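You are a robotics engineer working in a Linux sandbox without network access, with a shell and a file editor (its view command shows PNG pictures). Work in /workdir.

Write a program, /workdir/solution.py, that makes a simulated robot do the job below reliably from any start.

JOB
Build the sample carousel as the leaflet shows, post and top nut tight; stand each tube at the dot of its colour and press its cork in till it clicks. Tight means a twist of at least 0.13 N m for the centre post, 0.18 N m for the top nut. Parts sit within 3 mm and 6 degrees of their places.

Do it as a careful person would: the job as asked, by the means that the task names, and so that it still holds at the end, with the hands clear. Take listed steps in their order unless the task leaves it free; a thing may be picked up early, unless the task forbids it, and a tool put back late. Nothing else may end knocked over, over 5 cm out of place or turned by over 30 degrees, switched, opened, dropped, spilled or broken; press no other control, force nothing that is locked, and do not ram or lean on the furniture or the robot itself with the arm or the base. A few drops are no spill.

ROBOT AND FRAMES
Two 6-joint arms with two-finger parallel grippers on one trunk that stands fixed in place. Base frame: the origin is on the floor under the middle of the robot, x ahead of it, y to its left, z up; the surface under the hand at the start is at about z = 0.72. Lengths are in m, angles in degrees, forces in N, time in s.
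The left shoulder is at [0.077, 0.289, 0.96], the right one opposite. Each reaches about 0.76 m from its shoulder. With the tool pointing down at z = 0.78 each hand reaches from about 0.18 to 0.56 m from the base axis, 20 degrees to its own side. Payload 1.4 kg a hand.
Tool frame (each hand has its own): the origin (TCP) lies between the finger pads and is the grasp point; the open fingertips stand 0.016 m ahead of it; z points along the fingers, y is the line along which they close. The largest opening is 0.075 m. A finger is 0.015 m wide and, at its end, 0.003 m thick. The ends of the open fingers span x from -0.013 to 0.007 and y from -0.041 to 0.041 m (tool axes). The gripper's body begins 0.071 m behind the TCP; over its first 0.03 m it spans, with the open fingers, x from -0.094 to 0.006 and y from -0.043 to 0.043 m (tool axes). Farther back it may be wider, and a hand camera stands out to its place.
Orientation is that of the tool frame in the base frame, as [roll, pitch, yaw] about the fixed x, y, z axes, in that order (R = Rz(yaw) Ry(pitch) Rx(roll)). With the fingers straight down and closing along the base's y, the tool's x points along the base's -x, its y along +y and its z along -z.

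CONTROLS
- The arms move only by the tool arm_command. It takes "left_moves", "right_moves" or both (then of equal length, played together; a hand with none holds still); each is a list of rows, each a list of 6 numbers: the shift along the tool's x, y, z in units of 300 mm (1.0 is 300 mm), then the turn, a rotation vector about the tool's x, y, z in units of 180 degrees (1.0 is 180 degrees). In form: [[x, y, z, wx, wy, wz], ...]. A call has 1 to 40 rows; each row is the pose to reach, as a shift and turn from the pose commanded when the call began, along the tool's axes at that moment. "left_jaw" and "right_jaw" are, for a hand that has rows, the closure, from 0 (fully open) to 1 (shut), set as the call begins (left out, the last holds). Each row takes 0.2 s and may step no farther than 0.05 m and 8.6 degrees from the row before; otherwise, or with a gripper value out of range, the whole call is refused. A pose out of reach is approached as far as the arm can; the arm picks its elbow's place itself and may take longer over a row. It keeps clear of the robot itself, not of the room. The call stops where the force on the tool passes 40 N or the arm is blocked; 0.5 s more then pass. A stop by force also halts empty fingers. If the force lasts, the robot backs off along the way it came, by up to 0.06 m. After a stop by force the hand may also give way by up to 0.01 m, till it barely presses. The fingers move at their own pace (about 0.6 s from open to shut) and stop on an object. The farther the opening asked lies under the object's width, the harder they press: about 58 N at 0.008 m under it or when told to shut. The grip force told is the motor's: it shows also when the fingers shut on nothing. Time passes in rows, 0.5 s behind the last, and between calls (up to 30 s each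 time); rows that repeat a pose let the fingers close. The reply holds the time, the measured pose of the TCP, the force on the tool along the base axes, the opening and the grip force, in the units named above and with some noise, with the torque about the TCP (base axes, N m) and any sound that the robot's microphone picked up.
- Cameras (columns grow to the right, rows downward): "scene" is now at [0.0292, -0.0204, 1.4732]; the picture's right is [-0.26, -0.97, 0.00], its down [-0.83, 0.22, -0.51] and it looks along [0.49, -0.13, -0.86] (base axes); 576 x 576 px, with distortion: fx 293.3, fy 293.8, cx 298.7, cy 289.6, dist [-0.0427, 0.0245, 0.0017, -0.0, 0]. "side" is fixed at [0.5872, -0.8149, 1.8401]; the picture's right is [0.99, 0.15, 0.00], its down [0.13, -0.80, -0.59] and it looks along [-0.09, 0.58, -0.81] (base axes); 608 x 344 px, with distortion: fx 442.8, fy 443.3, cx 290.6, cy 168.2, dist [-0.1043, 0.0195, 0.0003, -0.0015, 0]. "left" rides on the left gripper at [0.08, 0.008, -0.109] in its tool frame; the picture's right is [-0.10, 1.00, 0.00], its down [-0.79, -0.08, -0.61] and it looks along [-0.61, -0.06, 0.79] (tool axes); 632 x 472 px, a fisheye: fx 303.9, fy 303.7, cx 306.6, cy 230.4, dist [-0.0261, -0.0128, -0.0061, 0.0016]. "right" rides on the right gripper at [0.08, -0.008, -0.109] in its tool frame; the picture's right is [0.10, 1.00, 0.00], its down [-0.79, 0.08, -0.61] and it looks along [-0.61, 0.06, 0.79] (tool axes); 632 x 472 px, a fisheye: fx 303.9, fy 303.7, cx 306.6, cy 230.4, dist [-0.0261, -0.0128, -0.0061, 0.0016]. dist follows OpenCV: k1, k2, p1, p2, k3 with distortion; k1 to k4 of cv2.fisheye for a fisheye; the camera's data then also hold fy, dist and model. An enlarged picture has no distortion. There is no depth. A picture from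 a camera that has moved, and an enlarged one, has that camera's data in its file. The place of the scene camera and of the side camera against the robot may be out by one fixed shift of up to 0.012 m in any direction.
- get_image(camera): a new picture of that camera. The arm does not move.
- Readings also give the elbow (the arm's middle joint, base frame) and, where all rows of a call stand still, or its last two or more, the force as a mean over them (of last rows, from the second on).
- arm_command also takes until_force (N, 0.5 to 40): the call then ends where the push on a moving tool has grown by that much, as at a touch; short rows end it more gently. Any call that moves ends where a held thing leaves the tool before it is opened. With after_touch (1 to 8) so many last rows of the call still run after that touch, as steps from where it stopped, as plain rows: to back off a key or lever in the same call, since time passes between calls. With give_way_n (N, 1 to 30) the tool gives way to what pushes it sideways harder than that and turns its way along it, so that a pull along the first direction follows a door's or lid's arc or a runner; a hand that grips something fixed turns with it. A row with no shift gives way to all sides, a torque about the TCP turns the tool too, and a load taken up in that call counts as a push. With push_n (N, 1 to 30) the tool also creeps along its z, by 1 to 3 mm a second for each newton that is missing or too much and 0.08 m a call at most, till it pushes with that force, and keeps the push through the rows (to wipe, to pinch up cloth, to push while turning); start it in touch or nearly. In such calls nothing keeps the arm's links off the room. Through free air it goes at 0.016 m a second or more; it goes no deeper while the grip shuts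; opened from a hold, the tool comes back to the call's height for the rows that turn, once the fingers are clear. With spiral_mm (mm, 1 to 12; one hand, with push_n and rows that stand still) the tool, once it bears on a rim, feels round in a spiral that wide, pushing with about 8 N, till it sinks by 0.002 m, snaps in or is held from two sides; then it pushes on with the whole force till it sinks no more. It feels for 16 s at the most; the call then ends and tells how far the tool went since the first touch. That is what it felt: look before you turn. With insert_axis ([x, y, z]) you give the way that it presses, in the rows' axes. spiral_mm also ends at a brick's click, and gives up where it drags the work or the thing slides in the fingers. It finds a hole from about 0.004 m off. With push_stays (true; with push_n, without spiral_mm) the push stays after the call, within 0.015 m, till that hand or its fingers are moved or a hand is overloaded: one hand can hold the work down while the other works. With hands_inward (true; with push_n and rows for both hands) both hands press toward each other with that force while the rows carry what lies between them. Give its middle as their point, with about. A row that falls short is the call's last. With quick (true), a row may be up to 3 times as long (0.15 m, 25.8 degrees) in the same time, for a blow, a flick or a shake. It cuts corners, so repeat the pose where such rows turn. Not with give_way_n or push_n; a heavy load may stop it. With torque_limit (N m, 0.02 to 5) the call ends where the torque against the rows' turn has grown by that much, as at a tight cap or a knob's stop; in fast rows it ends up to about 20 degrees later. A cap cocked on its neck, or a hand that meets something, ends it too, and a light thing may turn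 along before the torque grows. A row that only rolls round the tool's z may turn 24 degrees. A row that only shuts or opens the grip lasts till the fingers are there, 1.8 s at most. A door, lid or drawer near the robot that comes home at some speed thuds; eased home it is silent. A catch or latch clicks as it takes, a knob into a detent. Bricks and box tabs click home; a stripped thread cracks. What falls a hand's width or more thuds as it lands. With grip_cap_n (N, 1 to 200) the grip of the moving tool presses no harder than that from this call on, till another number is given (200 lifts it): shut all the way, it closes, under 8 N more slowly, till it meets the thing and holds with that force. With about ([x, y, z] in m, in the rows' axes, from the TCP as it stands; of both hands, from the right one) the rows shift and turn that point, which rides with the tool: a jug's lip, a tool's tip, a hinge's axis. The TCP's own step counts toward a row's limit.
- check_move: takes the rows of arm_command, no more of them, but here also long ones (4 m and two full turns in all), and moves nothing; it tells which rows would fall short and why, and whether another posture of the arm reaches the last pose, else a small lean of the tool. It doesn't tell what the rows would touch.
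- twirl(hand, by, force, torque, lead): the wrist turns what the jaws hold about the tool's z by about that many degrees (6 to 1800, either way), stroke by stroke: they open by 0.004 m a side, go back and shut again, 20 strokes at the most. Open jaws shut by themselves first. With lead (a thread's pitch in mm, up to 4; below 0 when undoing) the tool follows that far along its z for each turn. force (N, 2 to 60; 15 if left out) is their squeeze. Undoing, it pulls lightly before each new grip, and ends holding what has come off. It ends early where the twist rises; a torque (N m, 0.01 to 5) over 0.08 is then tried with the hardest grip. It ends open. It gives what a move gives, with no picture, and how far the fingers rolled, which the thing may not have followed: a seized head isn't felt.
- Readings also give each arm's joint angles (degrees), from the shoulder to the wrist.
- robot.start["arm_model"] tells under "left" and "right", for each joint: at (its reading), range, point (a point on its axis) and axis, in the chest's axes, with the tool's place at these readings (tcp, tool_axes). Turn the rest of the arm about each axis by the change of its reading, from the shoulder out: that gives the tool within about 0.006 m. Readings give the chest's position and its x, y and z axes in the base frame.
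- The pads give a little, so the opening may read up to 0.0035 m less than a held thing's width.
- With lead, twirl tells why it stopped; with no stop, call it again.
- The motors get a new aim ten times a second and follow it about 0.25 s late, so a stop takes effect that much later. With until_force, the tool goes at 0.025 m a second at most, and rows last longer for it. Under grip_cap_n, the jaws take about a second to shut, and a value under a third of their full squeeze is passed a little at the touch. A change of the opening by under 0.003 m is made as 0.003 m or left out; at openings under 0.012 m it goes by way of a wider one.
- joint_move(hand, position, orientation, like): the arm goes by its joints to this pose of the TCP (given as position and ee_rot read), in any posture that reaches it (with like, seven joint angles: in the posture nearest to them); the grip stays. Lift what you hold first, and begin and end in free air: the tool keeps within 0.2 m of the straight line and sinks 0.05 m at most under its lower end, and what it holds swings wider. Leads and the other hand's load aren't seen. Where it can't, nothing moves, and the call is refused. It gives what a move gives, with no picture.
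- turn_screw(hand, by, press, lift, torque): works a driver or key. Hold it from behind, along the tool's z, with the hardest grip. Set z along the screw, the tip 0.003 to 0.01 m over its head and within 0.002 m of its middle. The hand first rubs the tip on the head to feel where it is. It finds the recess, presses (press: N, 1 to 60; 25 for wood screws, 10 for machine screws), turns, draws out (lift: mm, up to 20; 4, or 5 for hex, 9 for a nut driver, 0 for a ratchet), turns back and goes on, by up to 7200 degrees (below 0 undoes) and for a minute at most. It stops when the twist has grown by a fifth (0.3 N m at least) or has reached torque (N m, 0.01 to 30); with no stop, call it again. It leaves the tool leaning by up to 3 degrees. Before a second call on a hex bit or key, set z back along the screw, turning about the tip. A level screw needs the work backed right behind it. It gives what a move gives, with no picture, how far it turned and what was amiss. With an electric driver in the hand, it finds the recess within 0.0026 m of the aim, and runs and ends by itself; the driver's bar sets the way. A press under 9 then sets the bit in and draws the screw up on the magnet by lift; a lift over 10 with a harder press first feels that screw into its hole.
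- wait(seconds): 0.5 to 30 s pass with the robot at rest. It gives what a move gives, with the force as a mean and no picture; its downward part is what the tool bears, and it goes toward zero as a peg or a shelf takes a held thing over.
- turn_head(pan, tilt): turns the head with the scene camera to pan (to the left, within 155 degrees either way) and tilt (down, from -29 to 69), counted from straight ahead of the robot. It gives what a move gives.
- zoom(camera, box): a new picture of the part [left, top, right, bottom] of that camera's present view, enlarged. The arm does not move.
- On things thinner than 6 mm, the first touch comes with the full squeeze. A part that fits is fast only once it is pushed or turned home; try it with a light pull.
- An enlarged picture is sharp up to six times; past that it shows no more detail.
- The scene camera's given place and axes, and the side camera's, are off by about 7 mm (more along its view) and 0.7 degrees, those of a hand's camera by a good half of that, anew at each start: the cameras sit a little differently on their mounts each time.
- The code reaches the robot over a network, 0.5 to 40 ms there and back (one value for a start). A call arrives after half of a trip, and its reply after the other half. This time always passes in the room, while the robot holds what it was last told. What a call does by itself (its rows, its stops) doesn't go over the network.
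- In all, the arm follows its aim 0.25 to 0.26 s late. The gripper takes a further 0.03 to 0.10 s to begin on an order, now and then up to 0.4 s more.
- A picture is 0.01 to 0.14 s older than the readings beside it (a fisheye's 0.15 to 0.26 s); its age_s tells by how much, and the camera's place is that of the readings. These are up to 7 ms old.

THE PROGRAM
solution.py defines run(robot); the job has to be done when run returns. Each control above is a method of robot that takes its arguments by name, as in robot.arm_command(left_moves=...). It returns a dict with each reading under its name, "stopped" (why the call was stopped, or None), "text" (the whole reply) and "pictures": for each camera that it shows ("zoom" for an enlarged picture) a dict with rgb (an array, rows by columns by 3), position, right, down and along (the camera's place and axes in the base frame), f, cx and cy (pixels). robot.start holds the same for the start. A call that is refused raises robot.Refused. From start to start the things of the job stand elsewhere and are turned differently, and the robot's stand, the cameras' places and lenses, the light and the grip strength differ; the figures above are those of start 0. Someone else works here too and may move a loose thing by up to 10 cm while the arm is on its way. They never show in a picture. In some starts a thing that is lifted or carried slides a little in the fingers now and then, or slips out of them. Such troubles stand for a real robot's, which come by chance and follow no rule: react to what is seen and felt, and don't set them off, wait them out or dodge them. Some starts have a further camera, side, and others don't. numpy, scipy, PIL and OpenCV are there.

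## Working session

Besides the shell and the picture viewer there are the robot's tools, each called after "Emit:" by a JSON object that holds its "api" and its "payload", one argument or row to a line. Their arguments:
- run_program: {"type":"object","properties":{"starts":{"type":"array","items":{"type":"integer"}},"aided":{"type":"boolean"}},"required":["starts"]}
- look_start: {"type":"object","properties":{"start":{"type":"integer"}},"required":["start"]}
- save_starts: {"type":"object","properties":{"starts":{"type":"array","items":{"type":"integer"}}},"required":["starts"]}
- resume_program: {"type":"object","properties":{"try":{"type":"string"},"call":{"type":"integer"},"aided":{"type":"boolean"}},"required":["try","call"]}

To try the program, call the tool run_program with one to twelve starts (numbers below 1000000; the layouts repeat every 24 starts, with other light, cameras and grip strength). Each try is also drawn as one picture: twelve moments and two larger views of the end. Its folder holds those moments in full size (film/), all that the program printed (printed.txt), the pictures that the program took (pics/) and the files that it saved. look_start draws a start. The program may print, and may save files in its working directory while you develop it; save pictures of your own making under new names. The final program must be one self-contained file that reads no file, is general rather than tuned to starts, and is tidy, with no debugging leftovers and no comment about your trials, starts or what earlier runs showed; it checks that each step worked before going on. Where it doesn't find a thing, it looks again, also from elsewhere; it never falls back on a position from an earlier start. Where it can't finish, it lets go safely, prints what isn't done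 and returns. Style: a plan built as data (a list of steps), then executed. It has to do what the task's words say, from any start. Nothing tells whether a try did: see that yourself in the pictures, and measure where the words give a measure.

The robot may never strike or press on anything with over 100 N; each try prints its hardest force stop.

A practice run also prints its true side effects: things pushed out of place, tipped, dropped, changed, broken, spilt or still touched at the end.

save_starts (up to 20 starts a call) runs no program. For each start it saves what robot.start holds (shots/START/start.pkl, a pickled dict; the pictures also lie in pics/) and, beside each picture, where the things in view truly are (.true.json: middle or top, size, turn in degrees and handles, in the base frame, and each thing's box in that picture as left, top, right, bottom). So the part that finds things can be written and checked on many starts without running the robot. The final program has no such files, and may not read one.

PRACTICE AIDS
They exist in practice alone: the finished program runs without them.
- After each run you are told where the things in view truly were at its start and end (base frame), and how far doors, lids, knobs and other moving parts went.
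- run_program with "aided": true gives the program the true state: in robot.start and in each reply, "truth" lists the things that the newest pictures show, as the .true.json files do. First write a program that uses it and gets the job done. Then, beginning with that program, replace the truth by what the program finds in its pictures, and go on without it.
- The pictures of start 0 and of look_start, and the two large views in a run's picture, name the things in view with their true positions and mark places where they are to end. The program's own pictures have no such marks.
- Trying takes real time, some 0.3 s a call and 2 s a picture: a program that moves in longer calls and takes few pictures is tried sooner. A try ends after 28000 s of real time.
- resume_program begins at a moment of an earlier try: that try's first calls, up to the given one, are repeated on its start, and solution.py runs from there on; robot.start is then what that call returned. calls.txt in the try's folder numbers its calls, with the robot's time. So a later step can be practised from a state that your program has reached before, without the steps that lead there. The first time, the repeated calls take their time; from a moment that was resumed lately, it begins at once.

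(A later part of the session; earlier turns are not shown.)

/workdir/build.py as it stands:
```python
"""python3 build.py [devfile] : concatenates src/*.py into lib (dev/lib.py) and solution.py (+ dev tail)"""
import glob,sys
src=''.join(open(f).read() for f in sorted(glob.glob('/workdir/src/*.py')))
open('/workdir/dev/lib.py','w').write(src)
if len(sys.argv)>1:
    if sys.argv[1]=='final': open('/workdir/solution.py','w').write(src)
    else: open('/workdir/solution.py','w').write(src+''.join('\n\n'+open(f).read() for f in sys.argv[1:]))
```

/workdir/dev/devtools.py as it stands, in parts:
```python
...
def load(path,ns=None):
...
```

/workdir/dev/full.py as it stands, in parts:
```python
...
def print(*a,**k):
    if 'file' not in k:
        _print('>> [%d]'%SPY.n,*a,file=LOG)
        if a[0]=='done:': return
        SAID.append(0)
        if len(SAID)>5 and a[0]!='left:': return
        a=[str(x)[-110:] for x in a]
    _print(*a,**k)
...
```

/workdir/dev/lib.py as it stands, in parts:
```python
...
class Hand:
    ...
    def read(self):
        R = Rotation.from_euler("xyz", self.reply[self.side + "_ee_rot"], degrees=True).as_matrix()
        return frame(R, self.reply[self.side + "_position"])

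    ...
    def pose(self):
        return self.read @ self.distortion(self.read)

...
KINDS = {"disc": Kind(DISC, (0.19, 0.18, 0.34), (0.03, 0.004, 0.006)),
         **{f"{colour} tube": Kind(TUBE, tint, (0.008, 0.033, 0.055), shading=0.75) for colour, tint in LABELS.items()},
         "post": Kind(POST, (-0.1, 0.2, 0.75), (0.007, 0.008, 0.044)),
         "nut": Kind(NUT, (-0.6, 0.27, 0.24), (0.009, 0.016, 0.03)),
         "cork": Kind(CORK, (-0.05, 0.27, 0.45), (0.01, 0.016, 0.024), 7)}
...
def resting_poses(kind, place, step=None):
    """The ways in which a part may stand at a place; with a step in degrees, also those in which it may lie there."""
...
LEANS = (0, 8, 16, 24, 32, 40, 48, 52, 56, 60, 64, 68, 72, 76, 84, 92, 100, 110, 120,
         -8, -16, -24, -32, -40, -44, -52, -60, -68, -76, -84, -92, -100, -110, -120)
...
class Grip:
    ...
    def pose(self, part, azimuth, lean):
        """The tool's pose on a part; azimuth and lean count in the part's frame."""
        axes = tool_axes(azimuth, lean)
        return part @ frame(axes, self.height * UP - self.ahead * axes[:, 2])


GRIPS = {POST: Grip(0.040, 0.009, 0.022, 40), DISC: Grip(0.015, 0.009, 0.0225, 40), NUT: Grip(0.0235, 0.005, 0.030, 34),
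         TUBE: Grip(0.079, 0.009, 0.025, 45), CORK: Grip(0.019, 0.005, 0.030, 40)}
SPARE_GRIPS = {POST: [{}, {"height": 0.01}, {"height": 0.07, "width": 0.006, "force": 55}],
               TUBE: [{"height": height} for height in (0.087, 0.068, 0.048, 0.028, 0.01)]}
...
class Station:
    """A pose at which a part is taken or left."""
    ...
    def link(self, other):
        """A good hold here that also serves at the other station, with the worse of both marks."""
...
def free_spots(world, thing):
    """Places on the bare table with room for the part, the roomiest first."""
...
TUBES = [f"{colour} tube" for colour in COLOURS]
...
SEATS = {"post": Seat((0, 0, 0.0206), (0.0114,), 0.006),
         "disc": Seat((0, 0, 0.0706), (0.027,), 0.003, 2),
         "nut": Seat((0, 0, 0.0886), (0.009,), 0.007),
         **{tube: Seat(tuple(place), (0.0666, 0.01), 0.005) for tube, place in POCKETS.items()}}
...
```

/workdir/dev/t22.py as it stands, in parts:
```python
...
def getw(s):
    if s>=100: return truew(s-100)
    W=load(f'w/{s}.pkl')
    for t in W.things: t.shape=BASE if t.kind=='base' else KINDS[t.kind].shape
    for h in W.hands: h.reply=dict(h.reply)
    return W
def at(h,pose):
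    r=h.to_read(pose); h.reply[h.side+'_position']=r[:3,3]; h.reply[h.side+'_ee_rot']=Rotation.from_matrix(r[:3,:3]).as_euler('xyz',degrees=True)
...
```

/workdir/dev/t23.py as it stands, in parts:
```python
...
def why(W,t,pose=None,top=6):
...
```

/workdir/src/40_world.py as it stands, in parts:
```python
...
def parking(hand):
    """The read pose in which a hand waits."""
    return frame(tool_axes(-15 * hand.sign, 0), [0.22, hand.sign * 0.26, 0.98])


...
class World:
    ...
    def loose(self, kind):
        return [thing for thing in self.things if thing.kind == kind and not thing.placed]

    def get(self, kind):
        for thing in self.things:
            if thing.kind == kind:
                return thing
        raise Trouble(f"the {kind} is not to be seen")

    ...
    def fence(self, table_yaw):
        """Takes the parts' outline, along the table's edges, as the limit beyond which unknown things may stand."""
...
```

Emit:
{"api": "run_program", "payload": {
  "starts": [134,135,136,137,138,139,140,141,142,143,144,145]
}}

```text
start 134: the program ran to its end; ended at 1389 s after 924 calls; force stops 0; side effects: none; picture: runs/035_start134/film.png
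truly, at the start (base frame, m): carousel base middle [0.475, 0.0, 0.736], turned -90.0 degrees; tube disc middle [0.452, -0.308, 0.729], turned -101.0 degrees; mint tube middle [0.511, 0.201, 0.771], turned -91.0 degrees; chamomile tube middle [0.397, 0.25, 0.767], turned 162.0 degrees; hibiscus tube middle [0.512, 0.251, 0.771], turned -91.0 degrees; lavender tube middle [0.369, 0.335, 0.767], turned 144.0 degrees; marigold tube middle [0.49, 0.358, 0.767], turned 106.0 degrees; cornflower tube middle [0.51, 0.151, 0.771], turned -91.0 degrees; rose tube middle [0.382, 0.163, 0.767], turned 150.0 degrees; centre post middle [0.492, -0.145, 0.731], turned 145.0 degrees; top nut middle [0.406, -0.157, 0.737], turned 174.0 degrees; cork middle [0.302, 0.204, 0.733], turned -122.0 degrees; cork middle [0.325, 0.147, 0.733], turned -77.0 degrees; cork middle [0.322, 0.065, 0.733], turned -74.0 degrees; cork middle [0.336, -0.028, 0.733], turned -83.0 degrees; cork middle [0.347, -0.093, 0.733], turned -14.0 degrees
truly, at the end (base frame, m): carousel base middle [0.481, -0.001, 0.736], turned -93.0 degrees; tube disc middle [0.481, -0.001, 0.799], turned -41.0 degrees; mint tube middle [0.429, 0.001, 0.777], turned -113.0 degrees; chamomile tube middle [0.447, -0.041, 0.777], turned 130.0 degrees; hibiscus tube middle [0.49, -0.052, 0.777], turned -139.0 degrees; lavender tube middle [0.526, -0.026, 0.777], turned 57.0 degrees; marigold tube middle [0.529, 0.019, 0.777], turned 35.0 degrees; cornflower tube middle [0.495, 0.049, 0.777], turned -95.0 degrees; rose tube middle [0.45, 0.042, 0.777], turned 142.0 degrees; centre post middle [0.481, -0.001, 0.779], turned -161.0 degrees; top nut middle [0.481, -0.001, 0.825], turned 158.0 degrees; cork middle [0.529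, 0.019, 0.826], turned -71.0 degrees; cork middle [0.495, 0.049, 0.826], turned -74.0 degrees; cork middle [0.45, 0.042, 0.826], turned -60.0 degrees; cork middle [0.447, -0.041, 0.826], turned -114.0 degrees; cork middle [0.429, 0.001, 0.826], turned -6.0 degrees
left: 0

start 135: the program ran to its end; ended at 1469 s after 942 calls; force stops 0; side effects: none; picture: runs/035_start135/film.png
truly, at the start (base frame, m): carousel base middle [0.525, -0.05, 0.736], turned -90.0 degrees; tube disc middle [0.516, -0.366, 0.729], turned -75.0 degrees; mint tube middle [0.579, 0.155, 0.771], turned -95.0 degrees; chamomile tube middle [0.41, 0.116, 0.767], turned 153.0 degrees; hibiscus tube middle [0.584, 0.205, 0.771], turned -95.0 degrees; lavender tube middle [0.55, 0.378, 0.767], turned 152.0 degrees; marigold tube middle [0.523, 0.324, 0.767], turned 87.0 degrees; cornflower tube middle [0.575, 0.105, 0.771], turned -95.0 degrees; rose tube middle [0.521, 0.135, 0.771], turned -95.0 degrees; centre post middle [0.566, -0.206, 0.758], turned -77.0 degrees; top nut middle [0.504, -0.215, 0.737], turned -99.0 degrees; cork middle [0.446, 0.237, 0.733], turned -34.0 degrees; cork middle [0.448, 0.175, 0.733], turned -71.0 degrees; cork middle [0.397, 0.043, 0.733], turned -179.0 degrees; cork middle [0.384, -0.05, 0.733], turned -154.0 degrees; cork middle [0.353, -0.129, 0.733], turned -79.0 degrees
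truly, at the end (base frame, m): carousel base middle [0.526, -0.053, 0.736], turned -99.0 degrees; tube disc middle [0.525, -0.054, 0.799], turned -47.0 degrees; mint tube middle [0.475, -0.045, 0.777], turned -116.0 degrees; chamomile tube middle [0.487, -0.089, 0.777], turned 130.0 degrees; hibiscus tube middle [0.53, -0.105, 0.777], turned -155.0 degrees; lavender tube middle [0.568, -0.083, 0.777], turned 33.0 degrees; marigold tube middle [0.576, -0.038, 0.777], turned 76.0 degrees; cornflower tube middle [0.544, -0.004, 0.777], turned -102.0 degrees; rose tube middle [0.5, -0.008, 0.777], turned -110.0 degrees; centre post middle [0.526, -0.053, 0.779], turned -61.0 degrees; top nut middle [0.526, -0.053, 0.825], turned -113.0 degrees; cork middle [0.576, -0.038, 0.826], turned -58.0 degrees; cork middle [0.568, -0.083, 0.826], turned -87.0 degrees; cork middle [0.475, -0.045, 0.826], turned 159.0 degrees; cork middle [0.487, -0.089, 0.826], turned -161.0 degrees; cork middle [0.53, -0.105, 0.826], turned -92.0 degrees
trouble with 'set the top nut on the post': the nut is not seen where it should be
left: 0

start 136: the program ran to its end; ended at 1619 s after 1014 calls; force stops 0; side effects: none; picture: runs/035_start136/film.png
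truly, at the start (base frame, m): carousel base middle [0.477, 0.018, 0.736], turned -135.0 degrees; tube disc middle [0.25, -0.19, 0.729], turned -120.0 degrees; mint tube middle [0.648, 0.132, 0.771], turned -144.0 degrees; chamomile tube middle [0.635, 0.192, 0.771], turned -144.0 degrees; hibiscus tube middle [0.688, 0.162, 0.771], turned -144.0 degrees; lavender tube middle [0.711, 0.311, 0.767], turned -40.0 degrees; marigold tube middle [0.68, 0.382, 0.767], turned -101.0 degrees; cornflower tube middle [0.607, 0.103, 0.771], turned -144.0 degrees; rose tube middle [0.532, 0.235, 0.767], turned -69.0 degrees; centre post middle [0.367, -0.083, 0.731], turned -21.0 degrees; top nut middle [0.314, -0.023, 0.737], turned -154.0 degrees; cork middle [0.551, 0.296, 0.733], turned 126.0 degrees; cork middle [0.447, 0.181, 0.733], turned 103.0 degrees; cork middle [0.392, 0.209, 0.733], turned -82.0 degrees; cork middle [0.368, 0.115, 0.733], turned -166.0 degrees; cork middle [0.323, 0.05, 0.733], turned 60.0 degrees
truly, at the end (base frame, m): carousel base middle [0.478, 0.019, 0.736], turned -138.0 degrees; tube disc middle [0.478, 0.019, 0.799], turned -35.0 degrees; mint tube middle [0.443, 0.057, 0.777], turned -169.0 degrees; chamomile tube middle [0.426, 0.015, 0.777], turned -176.0 degrees; hibiscus tube middle [0.448, -0.024, 0.777], turned 110.0 degrees; lavender tube middle [0.493, -0.031, 0.777], turned 119.0 degrees; marigold tube middle [0.526, -0.001, 0.777], turned -135.0 degrees; cornflower tube middle [0.523, 0.044, 0.777], turned 175.0 degrees; rose tube middle [0.487, 0.07, 0.777], turned -77.0 degrees; centre post middle [0.478, 0.019, 0.779], turned 70.0 degrees; top nut middle [0.478, 0.019, 0.825], turned -167.0 degrees; cork middle [0.526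, -0.001, 0.826], turned 84.0 degrees; cork middle [0.426, 0.015, 0.826], turned 112.0 degrees; cork middle [0.487, 0.07, 0.826], turned -92.0 degrees; cork middle [0.443, 0.057, 0.826], turned 134.0 degrees; cork middle [0.448, -0.024, 0.826], turned 20.0 degrees
trouble with 'press a cork into the red tube': the cork is not seen where it should be
left: 0

start 137: the program ran to its end; ended at 1513 s after 980 calls; force stops 0; side effects: none; picture: runs/035_start137/film.png
truly, at the start (base frame, m): carousel base middle [0.477, -0.124, 0.736], turned -135.0 degrees; tube disc middle [0.249, -0.329, 0.729], turned -148.0 degrees; mint tube middle [0.671, -0.045, 0.767], turned 46.0 degrees; chamomile tube middle [0.579, 0.115, 0.767], turned -58.0 degrees; hibiscus tube middle [0.688, 0.033, 0.771], turned -135.0 degrees; lavender tube middle [0.611, 0.214, 0.767], turned -133.0 degrees; marigold tube middle [0.755, 0.146, 0.767], turned -124.0 degrees; cornflower tube middle [0.617, -0.037, 0.771], turned -135.0 degrees; rose tube middle [0.595, 0.02, 0.771], turned -135.0 degrees; centre post middle [0.412, -0.257, 0.731], turned -97.0 degrees; top nut middle [0.44, 0.096, 0.737], turned 96.0 degrees; cork middle [0.497, 0.121, 0.733], turned -27.0 degrees; cork middle [0.506, 0.035, 0.733], turned 138.0 degrees; cork middle [0.421, 0.039, 0.733], turned -128.0 degrees; cork middle [0.369, 0.013, 0.733], turned 87.0 degrees; cork middle [0.335, -0.163, 0.733], turned 99.0 degrees
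truly, at the end (base frame, m): carousel base middle [0.476, -0.124, 0.736], turned -137.0 degrees; tube disc middle [0.476, -0.125, 0.799], turned 120.0 degrees; mint tube middle [0.44, -0.087, 0.777], turned 32.0 degrees; chamomile tube middle [0.424, -0.129, 0.777], turned -81.0 degrees; hibiscus tube middle [0.446, -0.167, 0.777], turned -136.0 degrees; lavender tube middle [0.492, -0.174, 0.777], turned 13.0 degrees; marigold tube middle [0.524, -0.144, 0.777], turned -26.0 degrees; cornflower tube middle [0.521, -0.099, 0.777], turned -123.0 degrees; rose tube middle [0.483, -0.073, 0.777], turned -151.0 degrees; centre post middle [0.476, -0.124, 0.779], turned 60.0 degrees; top nut middle [0.476, -0.124, 0.825], turned 45.0 degrees; cork middle [0.521, -0.099, 0.826], turned -51.0 degrees; cork middle [0.44, -0.087, 0.826], turned 133.0 degrees; cork middle [0.492, -0.174, 0.826], turned -157.0 degrees; cork middle [0.483, -0.073, 0.826], turned 45.0 degrees; cork middle [0.424, -0.129, 0.826], turned 136.0 degrees
left: 0

start 138: the program ran to its end; ended at 1540 s after 1015 calls; force stops 0; side effects: none; picture: runs/035_start138/film.png
truly, at the start (base frame, m): carousel base middle [0.477, -0.124, 0.736], turned -135.0 degrees; tube disc middle [0.27, -0.329, 0.729], turned -121.0 degrees; mint tube middle [0.696, -0.018, 0.767], turned -119.0 degrees; chamomile tube middle [0.631, 0.055, 0.771], turned -135.0 degrees; hibiscus tube middle [0.688, 0.033, 0.771], turned -135.0 degrees; lavender tube middle [0.557, 0.118, 0.767], turned -92.0 degrees; marigold tube middle [0.77, 0.154, 0.767], turned 147.0 degrees; cornflower tube middle [0.622, -0.089, 0.767], turned -148.0 degrees; rose tube middle [0.595, 0.02, 0.771],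 turned -135.0 degrees; centre post middle [0.421, -0.242, 0.758], turned -140.0 degrees; top nut middle [0.35, -0.219, 0.737], turned -149.0 degrees; cork middle [0.505, 0.159, 0.733], turned 165.0 degrees; cork middle [0.501, 0.038, 0.733], turned 81.0 degrees; cork middle [0.429, 0.03, 0.733], turned -121.0 degrees; cork middle [0.381, 0.0, 0.733], turned 1.0 degrees; cork middle [0.299, -0.066, 0.733], turned -158.0 degrees
truly, at the end (base frame, m): carousel base middle [0.482, -0.117, 0.736], turned -140.0 degrees; tube disc middle [0.481, -0.117, 0.799], turned -37.0 degrees; mint tube middle [0.448, -0.077, 0.777], turned -168.0 degrees; chamomile tube middle [0.43, -0.119, 0.777], turned -159.0 degrees; hibiscus tube middle [0.451, -0.158, 0.777], turned 176.0 degrees; lavender tube middle [0.495, -0.167, 0.777], turned 154.0 degrees; marigold tube middle [0.53, -0.137, 0.777], turned 21.0 degrees; cornflower tube middle [0.527, -0.093, 0.777], turned -103.0 degrees; rose tube middle [0.492, -0.066, 0.777], turned -160.0 degrees; centre post middle [0.482, -0.117, 0.779], turned -90.0 degrees; top nut middle [0.482, -0.117, 0.825], turned 178.0 degrees; cork middle [0.527, -0.093, 0.826], turned 148.0 degrees; cork middle [0.451, -0.158, 0.826], turned 57.0 degrees; cork middle [0.448, -0.077, 0.826], turned -143.0 degrees; cork middle [0.43, -0.119, 0.826], turned -12.0 degrees; cork middle [0.492, -0.066, 0.826], turned 160.0 degrees
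left: 0

start 139: the program ran to its end; ended at 1528 s after 968 calls; force stops 0; side effects: none; picture: runs/035_start139/film.png
truly, at the start (base frame, m): carousel base middle [0.474, -0.04, 0.736], turned -135.0 degrees; tube disc middle [0.257, -0.249, 0.729], turned -144.0 degrees; mint tube middle [0.653, 0.069, 0.771], turned -135.0 degrees; chamomile tube middle [0.588, 0.23, 0.767], turned -129.0 degrees; hibiscus tube middle [0.688, 0.104, 0.771], turned -135.0 degrees; lavender tube middle [0.642, 0.311, 0.767], turned -32.0 degrees; marigold tube middle [0.739, 0.218, 0.767], turned -131.0 degrees; cornflower tube middle [0.617, 0.033, 0.771], turned -135.0 degrees; rose tube middle [0.549, 0.188, 0.767], turned -8.0 degrees; centre post middle [0.369, -0.113, 0.731], turned -38.0 degrees; top nut middle [0.399, -0.181, 0.737], turned -13.0 degrees; cork middle [0.478, 0.2, 0.733], turned -134.0 degrees; cork middle [0.449, 0.114, 0.733], turned -170.0 degrees; cork middle [0.527, 0.121, 0.733], turned -77.0 degrees; cork middle [0.358, 0.068, 0.733], turned -140.0 degrees; cork middle [0.332, -0.006, 0.733], turned -130.0 degrees
truly, at the end (base frame, m): carousel base middle [0.485, -0.041, 0.736], turned -140.0 degrees; tube disc middle [0.485, -0.041, 0.799], turned 169.0 degrees; mint tube middle [0.452, -0.002, 0.777], turned 127.0 degrees; chamomile tube middle [0.434, -0.043, 0.777], turned -167.0 degrees; hibiscus tube middle [0.455, -0.083, 0.777], turned 138.0 degrees; lavender tube middle [0.499, -0.091, 0.777], turned -116.0 degrees; marigold tube middle [0.533, -0.062, 0.777], turned 45.0 degrees; cornflower tube middle [0.531, -0.017, 0.777], turned -171.0 degrees; rose tube middle [0.495, 0.01, 0.777],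 turned -37.0 degrees; centre post middle [0.485, -0.041, 0.779], turned 101.0 degrees; top nut middle [0.485, -0.041, 0.825], turned 20.0 degrees; cork middle [0.533, -0.062, 0.826], turned -163.0 degrees; cork middle [0.434, -0.043, 0.826], turned 174.0 degrees; cork middle [0.452, -0.002, 0.826], turned -93.0 degrees; cork middle [0.499, -0.091, 0.826], turned 175.0 degrees; cork middle [0.455, -0.083, 0.826], turned -125.0 degrees
left: 0

start 140: the program ran to its end; ended at 1489 s after 939 calls; force stops 0; side effects: none; picture: runs/035_start140/film.png
truly, at the start (base frame, m): carousel base middle [0.518, -0.023, 0.736], turned -94.0 degrees; tube disc middle [0.508, -0.348, 0.729], turned -110.0 degrees; mint tube middle [0.563, 0.16, 0.771], turned -90.0 degrees; chamomile tube middle [0.409, 0.22, 0.767], turned -61.0 degrees; hibiscus tube middle [0.563, 0.21, 0.771], turned -90.0 degrees; lavender tube middle [0.446, 0.327, 0.767], turned 31.0 degrees; marigold tube middle [0.54, 0.334, 0.767], turned 114.0 degrees; cornflower tube middle [0.563, 0.11, 0.771], turned -90.0 degrees; rose tube middle [0.458, 0.166, 0.767], turned 8.0 degrees; centre post middle [0.371, -0.174, 0.731], turned 112.0 degrees; top nut middle [0.513, -0.216, 0.737], turned -65.0 degrees; cork middle [0.378, 0.145, 0.733], turned 171.0 degrees; cork middle [0.373, 0.088, 0.733], turned -110.0 degrees; cork middle [0.444, 0.116, 0.733], turned -102.0 degrees; cork middle [0.369, -0.009, 0.733], turned 12.0 degrees; cork middle [0.341, -0.076, 0.733], turned -78.0 degrees
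truly, at the end (base frame, m): carousel base middle [0.523, -0.022, 0.736], turned -92.0 degrees; tube disc middle [0.523, -0.022, 0.799], turned -93.0 degrees; mint tube middle [0.471, -0.019, 0.777], turned -114.0 degrees; chamomile tube middle [0.49, -0.062, 0.777], turned -89.0 degrees; hibiscus tube middle [0.533, -0.073, 0.777], turned -132.0 degrees; lavender tube middle [0.568, -0.047, 0.777], turned -78.0 degrees; marigold tube middle [0.57, -0.002, 0.777], turned -15.0 degrees; cornflower tube middle [0.537, 0.028, 0.777], turned -84.0 degrees; rose tube middle [0.493, 0.02, 0.777], turned -10.0 degrees; centre post middle [0.523, -0.022, 0.779], turned 46.0 degrees; top nut middle [0.523, -0.022, 0.825], turned -84.0 degrees; cork middle [0.568, -0.047, 0.826], turned 165.0 degrees; cork middle [0.533, -0.073, 0.826], turned -140.0 degrees; cork middle [0.493, 0.02, 0.826], turned -98.0 degrees; cork middle [0.49, -0.062, 0.826], turned 12.0 degrees; cork middle [0.537, 0.028, 0.826], turned -59.0 degrees
left: 0

start 141: the program ran to its end; ended at 1656 s after 1069 calls; force stops 0; side effects: none; picture: runs/035_start141/film.png
truly, at the start (base frame, m): carousel base middle [0.525, -0.05, 0.736], turned -90.0 degrees; tube disc middle [0.498, -0.327, 0.729], turned -95.0 degrees; mint tube middle [0.563, 0.16, 0.771], turned -90.0 degrees; chamomile tube middle [0.507, 0.185, 0.771], turned -90.0 degrees; hibiscus tube middle [0.563, 0.21, 0.771], turned -90.0 degrees; lavender tube middle [0.443, 0.235, 0.767], turned -81.0 degrees; marigold tube middle [0.537, 0.346, 0.767], turned -22.0 degrees; cornflower tube middle [0.529, 0.073, 0.767], turned -36.0 degrees; rose tube middle [0.36, 0.081, 0.767], turned -34.0 degrees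; centre post middle [0.462, -0.185, 0.731], turned -96.0 degrees; top nut middle [0.59, -0.218, 0.737], turned -175.0 degrees; cork middle [0.375, 0.222, 0.733], turned 159.0 degrees; cork middle [0.412, 0.122, 0.733], turned 8.0 degrees; cork middle [0.347, 0.001, 0.733], turned 21.0 degrees; cork middle [0.395, -0.052, 0.733], turned -92.0 degrees; cork middle [0.377, -0.132, 0.733], turned -140.0 degrees
truly, at the end (base frame, m): carousel base middle [0.533, -0.048, 0.736], turned -93.0 degrees; tube disc middle [0.532, -0.048, 0.799], turned -41.0 degrees; mint tube middle [0.48, -0.046, 0.777], turned -97.0 degrees; chamomile tube middle [0.498, -0.087, 0.777], turned -113.0 degrees; hibiscus tube middle [0.542, -0.1, 0.777], turned -122.0 degrees; lavender tube middle [0.578, -0.073, 0.777], turned -78.0 degrees; marigold tube middle [0.58, -0.028, 0.777], turned -146.0 degrees; cornflower tube middle [0.546, 0.003, 0.777], turned -15.0 degrees; rose tube middle [0.502, -0.006, 0.777], turned -51.0 degrees; centre post middle [0.533, -0.048, 0.779], turned 122.0 degrees; top nut middle [0.533, -0.048, 0.825], turned 174.0 degrees; cork middle [0.58, -0.028, 0.826], turned 111.0 degrees; cork middle [0.542, -0.1, 0.826], turned -17.0 degrees; cork middle [0.502, -0.006, 0.826], turned 4.0 degrees; cork middle [0.498, -0.087, 0.826], turned -102.0 degrees; cork middle [0.48, -0.046, 0.826], turned -129.0 degrees
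trouble with 'tighten the post': something holds the right hand back
left: 0

start 142: the program ran to its end; ended at 1579 s after 994 calls; force stops 0; side effects: none; picture: runs/035_start142/film.png
truly, at the start (base frame, m): carousel base middle [0.525, -0.05, 0.736], turned -90.0 degrees; tube disc middle [0.529, -0.352, 0.729], turned -101.0 degrees; mint tube middle [0.544, 0.133, 0.771], turned -94.0 degrees; chamomile tube middle [0.49, 0.162, 0.771], turned -94.0 degrees; hibiscus tube middle [0.547, 0.183, 0.771], turned -94.0 degrees; lavender tube middle [0.385, 0.327, 0.767], turned 152.0 degrees; marigold tube middle [0.554, 0.322, 0.767], turned 124.0 degrees; cornflower tube middle [0.54, 0.084, 0.771], turned -94.0 degrees; rose tube middle [0.486, 0.112, 0.771], turned -94.0 degrees; centre post middle [0.511, -0.193, 0.731], turned 144.0 degrees; top nut middle [0.442, -0.206, 0.737], turned -148.0 degrees; cork middle [0.424, 0.197, 0.733], turned 49.0 degrees; cork middle [0.405, 0.128, 0.733], turned 117.0 degrees; cork middle [0.388, 0.023, 0.733], turned -96.0 degrees; cork middle [0.332, -0.16, 0.733], turned 133.0 degrees; cork middle [0.387, -0.067, 0.733], turned -1.0 degrees
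truly, at the end (base frame, m): carousel base middle [0.545, -0.05, 0.736], turned -91.0 degrees; tube disc middle [0.545, -0.051, 0.799], turned -40.0 degrees; mint tube middle [0.493, -0.05, 0.777], turned -85.0 degrees; chamomile tube middle [0.512, -0.09, 0.777], turned -117.0 degrees; hibiscus tube middle [0.556, -0.101, 0.777], turned -122.0 degrees; lavender tube middle [0.591, -0.074, 0.777], turned 38.0 degrees; marigold tube middle [0.592, -0.029, 0.777], turned 39.0 degrees; cornflower tube middle [0.558, 0.0, 0.777], turned -91.0 degrees; rose tube middle [0.514, -0.009, 0.777], turned -104.0 degrees; centre post middle [0.545, -0.05, 0.779], turned 131.0 degrees; top nut middle [0.545, -0.05, 0.825], turned -156.0 degrees; cork middle [0.592, -0.029, 0.826], turned 19.0 degrees; cork middle [0.514, -0.009, 0.826], turned 99.0 degrees; cork middle [0.493, -0.05, 0.826], turned -121.0 degrees; cork middle [0.591, -0.074, 0.826], turned 74.0 degrees; cork middle [0.512, -0.09, 0.826], turned -44.0 degrees
left: 0

start 143: the program ran to its end; ended at 1797 s after 1146 calls; force stops 0; side effects: none; picture: runs/035_start143/film.png
truly, at the start (base frame, m): carousel base middle [0.477, -0.124, 0.736], turned -135.0 degrees; tube disc middle [0.288, -0.313, 0.729], turned -149.0 degrees; mint tube middle [0.645, 0.0, 0.771], turned -136.0 degrees; chamomile tube middle [0.554, 0.169, 0.767], turned -108.0 degrees; hibiscus tube middle [0.681, 0.034, 0.771], turned -136.0 degrees; lavender tube middle [0.649, 0.215, 0.767], turned 35.0 degrees; marigold tube middle [0.78, 0.128, 0.767], turned -84.0 degrees; cornflower tube middle [0.609, -0.035, 0.771], turned -136.0 degrees; rose tube middle [0.47, 0.072, 0.767], turned 139.0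 degrees; centre post middle [0.372, -0.041, 0.731], turned -46.0 degrees; top nut middle [0.384, -0.222, 0.737], turned -33.0 degrees; cork middle [0.581, 0.119, 0.733], turned -126.0 degrees; cork middle [0.433, 0.105, 0.733], turned -137.0 degrees; cork middle [0.415, -0.006, 0.733], turned -110.0 degrees; cork middle [0.348, 0.021, 0.733], turned 75.0 degrees; cork middle [0.329, -0.064, 0.733], turned -156.0 degrees
truly, at the end (base frame, m): carousel base middle [0.477, -0.128, 0.736], turned -138.0 degrees; tube disc middle [0.476, -0.128, 0.799], turned -86.0 degrees; mint tube middle [0.442, -0.09, 0.777], turned 176.0 degrees; chamomile tube middle [0.424, -0.131, 0.778], turned -128.0 degrees; hibiscus tube middle [0.447, -0.17, 0.777], turned 159.0 degrees; lavender tube middle [0.492, -0.178, 0.777], turned -108.0 degrees; marigold tube middle [0.525, -0.148, 0.777], turned 135.0 degrees; cornflower tube middle [0.522, -0.102, 0.777], turned -88.0 degrees; rose tube middle [0.485, -0.076, 0.777], turned 145.0 degrees; centre post middle [0.477, -0.128, 0.779], turned 20.0 degrees; top nut middle [0.477, -0.128, 0.825], turned -15.0 degrees; cork middle [0.522, -0.102, 0.826], turned -140.0 degrees; cork middle [0.485, -0.076, 0.826], turned 175.0 degrees; cork middle [0.424, -0.131, 0.826], turned -136.0 degrees; cork middle [0.492, -0.178, 0.826], turned 43.0 degrees; cork middle [0.447, -0.17, 0.826], turned 152.0 degrees
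 hand: stopped in row 7 (right hand): the held thing left the tool; the commanded pose is now the measured one
trouble with 'press a cork into the blue tube': the cork is not seen where it should be
left: 0

start 144: the program ran to its end; ended at 1873 s after 1211 calls; force stops 0; side effects: none; picture: runs/035_start144/film.png
truly, at the start (base frame, m): carousel base middle [0.472, -0.131, 0.736], turned -135.0 degrees; tube disc middle [0.252, -0.338, 0.729], turned -111.0 degrees; mint tube middle [0.681, 0.015, 0.771], turned -135.0 degrees; chamomile tube middle [0.66, 0.073, 0.771], turned -135.0 degrees; hibiscus tube middle [0.717, 0.05, 0.771], turned -135.0 degrees; lavender tube middle [0.555, 0.161, 0.767], turned 76.0 degrees; marigold tube middle [0.762, 0.201, 0.767], turned -159.0 degrees; cornflower tube middle [0.646, -0.02, 0.771], turned -135.0 degrees; rose tube middle [0.598, 0.063, 0.768], turned 114.0 degrees; centre post middle [0.429, -0.287, 0.731], turned -93.0 degrees; top nut middle [0.368, -0.043, 0.737], turned 107.0 degrees; cork middle [0.584, 0.118, 0.733], turned -125.0 degrees; cork middle [0.514, 0.097, 0.733], turned 130.0 degrees; cork middle [0.515, 0.01, 0.733], turned -151.0 degrees; cork middle [0.402, 0.054, 0.733], turned -63.0 degrees; cork middle [0.36, -0.232, 0.733], turned -50.0 degrees
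truly, at the end (base frame, m): carousel base middle [0.475, -0.13, 0.736], turned -139.0 degrees; tube disc middle [0.474, -0.13, 0.799], turned -87.0 degrees; mint tube middle [0.44, -0.09, 0.777], turned -172.0 degrees; chamomile tube middle [0.423, -0.132, 0.777], turned 168.0 degrees; hibiscus tube middle [0.444, -0.172, 0.777], turned -173.0 degrees; lavender tube middle [0.489, -0.18, 0.777], turned -65.0 degrees; marigold tube middle [0.523, -0.15, 0.777], turned 48.0 degrees; cornflower tube middle [0.52, -0.105, 0.777], turned -144.0 degrees; rose tube middle [0.484, -0.078, 0.777], turned 91.0 degrees; centre post middle [0.475, -0.13, 0.779], turned -126.0 degrees; top nut middle [0.475, -0.13, 0.825], turned 57.0 degrees; cork middle [0.52, -0.105, 0.826], turned -148.0 degrees; cork middle [0.523, -0.15, 0.826], turned 47.0 degrees; cork middle [0.423, -0.132, 0.826], turned -111.0 degrees; cork middle [0.489, -0.18, 0.826], turned -95.0 degrees; cork middle [0.444, -0.172, 0.826], turned -54.0 degrees
trouble with 'stand the red tube at its dot': the red tube is not seen where it should be
trouble with 'press a cork into the blue tube': the cork is not seen where it should be
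left: 0

start 145: the program ran to its end; ended at 1491 s after 983 calls; force stops 0; side effects: none; picture: runs/035_start145/film.png
truly, at the start (base frame, m): carousel base middle [0.494, 0.028, 0.736], turned -46.0 degrees; tube disc middle [0.28, -0.166, 0.729], turned -117.0 degrees; mint tube middle [0.653, 0.139, 0.771], turned -135.0 degrees; chamomile tube middle [0.585, 0.276, 0.767], turned -91.0 degrees; hibiscus tube middle [0.735, 0.159, 0.767], turned -42.0 degrees; lavender tube middle [0.645, 0.263, 0.767], turned -138.0 degrees; marigold tube middle [0.796, 0.283, 0.767], turned 121.0 degrees; cornflower tube middle [0.617, 0.104, 0.771], turned -135.0 degrees; rose tube middle [0.533, 0.22, 0.767], turned -14.0 degrees; centre post middle [0.385, 0.111, 0.731], turned -112.0 degrees; top nut middle [0.393, -0.077, 0.737], turned 129.0 degrees; cork middle [0.529, 0.315, 0.733], turned -37.0 degrees; cork middle [0.459, 0.233, 0.733], turned -97.0 degrees; cork middle [0.423, 0.185, 0.733], turned -139.0 degrees; cork middle [0.344, 0.164, 0.733], turned -101.0 degrees; cork middle [0.311, 0.061, 0.733], turned -125.0 degrees
truly, at the end (base frame, m): carousel base middle [0.497, 0.042, 0.736], turned -69.0 degrees; tube disc middle [0.496, 0.042, 0.799], turned -172.0 degrees; mint tube middle [0.449, 0.024, 0.778], turned -130.0 degrees; chamomile tube middle [0.481, -0.008, 0.777], turned -112.0 degrees; hibiscus tube middle [0.526, -0.001, 0.777], turned -170.0 degrees; lavender tube middle [0.548, 0.038, 0.777], turned -161.0 degrees; marigold tube middle [0.533, 0.079, 0.777], turned 103.0 degrees; cornflower tube middle [0.49, 0.093, 0.777], turned -114.0 degrees; rose tube middle [0.452, 0.068, 0.777], turned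 -38.0 degrees; centre post middle [0.497, 0.042, 0.779], turned -9.0 degrees; top nut middle [0.497, 0.042, 0.825], turned 85.0 degrees; cork middle [0.548, 0.038, 0.826], turned -110.0 degrees; cork middle [0.448, 0.023, 0.826], turned -128.0 degrees; cork middle [0.452, 0.068, 0.826], turned -125.0 degrees; cork middle [0.481, -0.008, 0.826], turned -109.0 degrees; cork middle [0.49, 0.093, 0.826], turned -114.0 degrees
left: 0
```

```bash
cd /workdir; grep -H ">>.*trouble" runs/035_*/dev.log | cut -c6-190; grep -c . /tmp/stress1.txt; grep BAD /tmp/stress1.txt | cut -c5-150
```

```text
035_start135/dev.log:>> [243] trouble with 'set the top nut on the post': the nut is not seen where it should be
035_start136/dev.log:>> [871] trouble with 'press a cork into the red tube': the cork is not seen where it should be
035_start141/dev.log:>> [188] trouble with 'tighten the post': something holds the right hand back
035_start143/dev.log:>> [121] trouble with 'stand the post on the base's stud': the right hand: stopped in row 7 (right hand): the held thing left the tool; the commanded pose is now th
035_start143/dev.log:>> [820] trouble with 'press a cork into the blue tube': the cork is not seen where it should be
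035_start144/dev.log:>> [696] trouble with 'stand the red tube at its dot': the red tube is not seen where it should be
035_start144/dev.log:>> [843] trouble with 'press a cork into the blue tube': the cork is not seen where it should be
400
1 4 post layout 5 at [ 385. -338.  731.] (dep 80 lat -205) axis [-0.81 -0.59  0.  ] FAIL 1s
1 16 post layout 5 at [ 439. -280.  731.] (dep 77 lat -125) axis [-0.81 -0.59  0.  ] FAIL 0s
1 63 cork layout 9 at [202. 191. 720.] (dep -173 lat 41) axis [0. 0. 1.] FAIL 2s
1 140 post layout 5 at [ 437. -286.  731.] (dep 84 lat -132) axis [-0.74 -0.67  0.  ] FAIL 6s
1 156 post layout 23 at [415.  44. 731.] (dep -124 lat 74) axis [ 0.69 -0.72  0.  ] FAIL 4s
1 172 post layout 3 at [ 487. -163.  731.] (dep -15 lat -190) axis [-0.71 -0.7   0.  ] FAIL 1s
1 269 disc layout 5 at [ 155. -331.  720.] (dep -81 lat -325) axis [0. 0. 1.] FAIL 2s
1 328 post layout 5 at [ 436. -266.  731.] (dep 80 lat -117) axis [-0.53 -0.85  0.  ] FAIL 1s
1 348 post layout 23 at [275. -50. 731.] (dep -157 lat -99) axis [ 0.53 -0.85  0.  ] FAIL 1s
```

```bash
cd /workdir; grep -B22 -A3 ">>.*trouble" runs/035_start141/dev.log | cut -c1-150; echo; grep -B10 -A1 ">>.*trouble" runs/035_start144/dev.log | cut -c1-150
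```

```text
  [166] push 12 miss [-2.7 -2.4 -4.1] turn [-0.3  0.4  0.3] Fz 12.8 Tz 0.01 w 21.3
  [167] push 12 miss [-4.  -3.  -5.7] turn [-0.3  1.1  0.9] Fz 13.5 Tz 0.10 w 21.3
  [168] push 12 miss [-5.9 -1.7 -6.9] turn [-0.4  1.5  1.1] Fz 14.0 Tz 0.09 w 21.3
  [169] push 12 miss [-6.4 -1.6 -7.1] turn [0.  1.6 1.2] Fz 11.2 Tz 0.07 w 21.3
  [170] push 12 miss [-6.8 -0.7 -7. ] turn [0.1 1.8 0.7] Fz 11.3 Tz 0.02 w 21.3
  [171] push 0 miss [-4.1 -1.1 -5.9] turn [0.1 1.3 0.2] Fz 0.8 Tz 0.09 w 21.3
  [173] push 0 miss [ 1.1  0.1 -0.3] turn [-0.1  0.1 -0. ] Fz 0.4 Tz -0.04 w 33.3
 [173] turn_once right 12 met 0
  [174] closed w 21.3 g 34
  [175] push 12 miss [-2.4 -2.7 -4.9] turn [-0.4  0.3  0.3] Fz 11.4 Tz 0.02 w 21.3
  [176] push 12 miss [-5.1 -1.8 -6.7] turn [-0.7  1.2  0.6] Fz 10.8 Tz 0.09 w 21.3
  [177] push 12 miss [-5.7 -2.3 -7.7] turn [-0.6  1.6  0.6] Fz 11.5 Tz 0.07 w 21.3
  [178] push 12 miss [-6.3 -1.9 -7.9] turn [-0.1  1.9  0.7] Fz 12.1 Tz 0.08 w 21.3
  [179] push 12 miss [-7.8  0.7 -8.2] turn [0.1 2.  0.7] Fz 10.1 Tz 0.07 w 21.3
  [180] push 0 miss [-4.9  0.3 -6.3] turn [0.1 1.3 0.3] Fz 0.6 Tz 0.03 w 21.3
  [182] push 0 miss [-1.7 -1.1 -2.2] turn [0.  0.4 0. ] Fz 0.7 Tz -0.05 w 33.3
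  [183] push 0 miss [-0.7 -1.  -5.4] turn [-0.2  0.4  0. ] Fz -0.7 Tz 0.01 w 33.3
  [186] moved right to [530 -33 860] off 3.9 mm 0.6 deg F [-2. -1. -1.] w 33.3 cpu 0.0
  [187] fit STACK_match 0.89 at [529.7 -27.6 721.7] moved [ 0.8  0.4 -0.5 -0.3  0.2 -0.1]
  [187] fit POST_on_ca 0.68 at [529.6 -27.8 744. ] moved [ 0.  -0.1 -1.1  0.1  0.1  0. ]
  [188] push 0 miss [ 5.1  2.4 11.4] turn [ 0.4 -1.   0.1] Fz 0.9 Tz 0.02 w 33.3
== trouble: call 188, t 310, real 1058, cpu 95
>> [188] trouble with 'tighten the post': something holds the right hand back
 [188] withdraw left 0.0750
 [188] withdraw right 0.0333
  [191] push 0 miss [-2.1 -1.5 -8.8] turn [-0.3  0.8 -0. ] Fz -0.6 Tz 0.03 w 41.4

  [690] fit STACK_match 0.71 at [ 465.5 -142.   721.5] moved [ 1.2 -1.2  0.6 -0.2  0.   0.2]
  [690] fit TUBE_on_ca 0.46 at [ 432.4 -100.9  727. ] moved [ 0.3  0.1 -0.3 -0.1 -1.3 -0. ]
>> [690] done: stand the green tube at its dot
== stande at its dot: call 690, t 1124, real 2780, cpu 138
 [690] pick red tube at [717  29 722] axis [-0.    0.01  1.  ]: left lean 72 az 352 mark 10
  [692] moved right to [ 209 -266  981] off 2.3 mm 0.5 deg F [0. 1. 0.] w 36.0 cpu 0.0
  [694] moved left to [708  30 850] off 5.9 mm 0.4 deg F [-3.  2.  1.] w 36.0 cpu 0.0
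  [695] fit TUBE_recog 0.19 at [712.1  32.5 717.5] moved [-4.6  4.  -5.   0.1 -0.  -0. ]
  [696] fit TUBE_recog 0.11 at [714.2  30.6 717.1] moved [-2.5  2.  -5.3  0.2 -0.  -0. ]
== trouble: call 696, t 1136, real 2806, cpu 142
>> [696] trouble with 'stand the red tube at its dot': the red tube is not seen where it should be
 [696] withdraw left 0.0360
--
  [837] fit STACK_match 0.64 at [ 464.7 -143.7  719.5] moved [-1.  -0.1  1.1  0.3  0.4 -0.2]
  [837] fit TUBE_on_ca 0.49 at [ 511.9 -166.2  729.5] moved [-1.1 -0.4 -1.2  1.1  0.   0. ]
>> [837] done: stand the orange tube at its dot
== presshe blue tube: call 837, t 1360, real 3376, cpu 265
 [837] pick cork at [586 102 720] axis [-0. -0.  1.]: left lean 40 az -20 mark 9
  [839] moved right to [ 209 -266  981] off 1.4 mm 0.7 deg F [ 1. -0.  0.] w 36.0 cpu 0.0
  [841] moved left to [583 103 780] off 5.5 mm 0.4 deg F [-2.  1.  0.] w 41.0 cpu 0.0
  [842] fit CORK_recog -0.02 at [578.9 112.1 719.8] moved [-7.4  9.9 -0.2  0.  -0.  -0. ]
  [843] fit CORK_recog -0.14 at [624.1  80.8 725.1] moved [ 37.8 -21.4   5.1   0.    0.    0. ]
== trouble: call 843, t 1368, real 3390, cpu 266
>> [843] trouble with 'press a cork into the blue tube': the cork is not seen where it should be
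 [843] withdraw left 0.0410
```

```bash
cd /workdir/dev; cat > t90.py <<'EOF'
from t23 import *
import glob
for f in sorted(glob.glob('stress/*.pkl')):
    s,k,i,P=load(f); W=getw(100+s)
    for h in W.hands: at(h,parking(h))
    order=['post','disc','nut']+TUBES
    for name in order[:order.index(k) if k in order else None]:
        t=W.get(name); t.pose=SEATS[name].pose(W); t.placed=True
    t=W.loose(k)[i]; t.pose=P; W.fence(0); out=[]
    for changes in SPARE_GRIPS.get(t.shape,[{}]):
        t.spare_grip=replace(GRIPS[t.shape],play=.007,room=.0005,**changes)
        here=Station(W,t,t.pose,[l for l in LEANS if t.upright or 52<=abs(l)<=100]); h=here.link(here); out.append('%s %d %.0f'%(h.hand and h.hand.side,h.lean,h.mark))
    print(f,k,s,(t.place*1e3).round(),out)
    if all('None' in o for o in out): t.spare_grip=None; why(W,t,top=3)
EOF
python3 t90.py
```

```text
stress/1_140.pkl post 5 [ 437. -286.  731.] ['right -92 5', 'right -92 5', 'right -68 5']
stress/1_156.pkl post 23 [415.  44. 731.] ['right -60 -3', 'right -100 8', 'left 100 11']
stress/1_16.pkl post 5 [ 439. -280.  731.] ['right -68 7', 'right -60 5', 'right -76 9']
stress/1_172.pkl post 3 [ 487. -163.  731.] ['right -68 9', 'right -76 13', 'right -100 13']
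stress/1_269.pkl disc 5 [ 155. -331.  720.] ['right -40 10']
stress/1_328.pkl post 5 [ 436. -266.  731.] ['right -92 8', 'right -84 8', 'right -76 7']
stress/1_348.pkl post 23 [275. -50. 731.] ['left 100 9', 'left 100 11', 'left 100 13']
stress/1_4.pkl post 5 [ 385. -338.  731.] ['right -68 3', 'None 0 -inf', 'right -84 7']
stress/1_63.pkl cork 9 [202. 191. 720.] ['None 0 -inf']
   left -32 -140 floor 12 apart -6 own 10 plate 10 dir 0 z 0.83 ball 5/19/5 j [  4.  38. 138.  26.  66.  46.]
   left -24 -140 floor 12 apart -6 own 2 plate 2 dir 0 z 0.86 ball 5/23/5 j [  8.  31. 143.  20.  71.  51.]
   left -40 -140 floor 8 apart -7 dir 0 z 0.81 ball 5/19/5 j [  1.  45. 132.  33.  62.  40.]
```

```bash
cd /workdir/dev; cat > t91.py <<'EOF'
from t23 import *
s,k,i,P=load('stress/1_269.pkl'); W=getw(100+s)
for h in W.hands: at(h,parking(h))
t=W.get('post'); t.pose=SEATS['post'].pose(W); t.placed=True
t=W.get('disc'); t.pose=P; W.fence(0)
here=Station(W,t,t.pose); print([(h.side[0],l,round(here.hold(h,l).mark)) for h in W.hands for l in LEANS if here.hold(h,l).mark>-99])
sp=free_spots(W,t); print(len(sp),[(p[:2]*1e3).round() for p in sp])
for p in sp:
    S=Station(W,t,resting_poses(KINDS['disc'],p)[0]); print(p.round(3),[(h.side[0],l,round(S.hold(h,l).mark)) for h in W.hands for l in LEANS if S.hold(h,l).mark>-99])
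why(W,t,top=5)
EOF
python3 t91.py
```

```text
[('r', -40, 10)]
2 [array([ 234., -358.]), array([ 261., -340.])]
[ 0.234 -0.358  0.72 ] [('r', -8, 15), ('r', -16, 17), ('r', -24, 17), ('r', -32, 11)]
[ 0.261 -0.34   0.72 ] [('r', 0, 15), ('r', 8, 15), ('r', 16, 10), ('r', 24, 8), ('r', 32, 8), ('r', 40, 9), ('r', -8, 17), ('r', -16, 17), ('r', -24, 13)]
   right -40 -110 floor 7 own 6 plate 6 dir -45 z 0.80 ball 5/26/5 j [ -6.  47. 129.  43.  95.  -7.]
   right -44 -120 floor -1 boards 10 own 11 plate 11 dir -45 z 0.78 ball 5/26/2 j [-11.  52. 124.  48.  93.  -3.]
   right -32 -130 floor 11 boards 10 own -1 plate -1 dir -45 z 0.82 ball 5/26/5 j [-18.  40. 135.  37.  90.  -0.]
   right -24 -120 floor 11 own -3 plate -3 dir -45 z 0.85 ball 5/26/5 j [-12.  32. 143.  29.  92.  -5.]
   right -16 -110 slack 11 floor 11 own -9 plate -9 dir -135 z 0.88 ball 28/26/5 j [ -8.  24. 151.  21.  93. -11.]
```

```bash
cd /workdir; python3 build.py; python3 - <<'EOF'
import ast,collections,re
s=open('dev/lib.py').read(); t=ast.parse(s)
loads=collections.Counter(); stores=collections.Counter()
for n in ast.walk(t):
    if isinstance(n,ast.Name): (loads if isinstance(n.ctx,ast.Load) else stores)[n.id]+=1
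    elif isinstance(n,ast.Attribute): (loads if isinstance(n.ctx,ast.Load) else stores)[n.attr]+=1
    elif isinstance(n,(ast.FunctionDef,ast.ClassDef)): stores[n.name]+=1
    elif isinstance(n,ast.alias): stores[n.asname or n.name]+=1
print('unused',[k for k in stores if not loads[k]])
for f in ast.walk(t):
    if isinstance(f,ast.FunctionDef):
        used={n.id for n in ast.walk(f) if isinstance(n,ast.Name) and isinstance(n.ctx,ast.Load)}
        un=[a.arg for a in f.args.args if a.arg not in used and a.arg!='self']+[n.id for n in ast.walk(f) if isinstance(n,ast.Name) and isinstance(n.ctx,ast.Store) and n.id not in used and n.id!='_']
        if un: print(f.name,un)
print([(i+1,len(l)) for i,l in enumerate(s.splitlines()) if len(l)>120])
print([l.strip() for l in s.splitlines() if '#' in l and not l.startswith('#')])
EOF
```

```text
unused ['_']
outline ['eye']
hides ['pose', 'eye']
[(285, 122), (347, 122), (548, 122), (996, 123), (1036, 122), (1298, 122), (1305, 123), (1322, 123), (1553, 122), (1684, 123), (2036, 126), (2069, 123)]
['ELBOW_LEAST = 31  # any straighter, and the aim of the sagging arm is out of reach', '# Kinematics', '# Readings', '# Motion', '# Pictures', 'BOARDS_BEHIND, BOARDS_TOP = 0.135, 0.995  # the leaflet and a second board lean away behind the base', 'GRAZE = 0.004  # heights are known so well that this much room above things is counted in addition', 'core: tuple  # radius, foot and top of the region that shows this tint', 'if kind.shape is DISC:  # its rim tells its middle better than its colour does', 'wrist_play = math.exp(-((180 - joints[1:4].sum()) / 8) ** 2)  # a wrist that hangs straight down is loose', 'if thing.shape is TUBE:  # its pocket tells its place better than its faint glass does', 'PATIENCE = 8  # failures in a row']
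```

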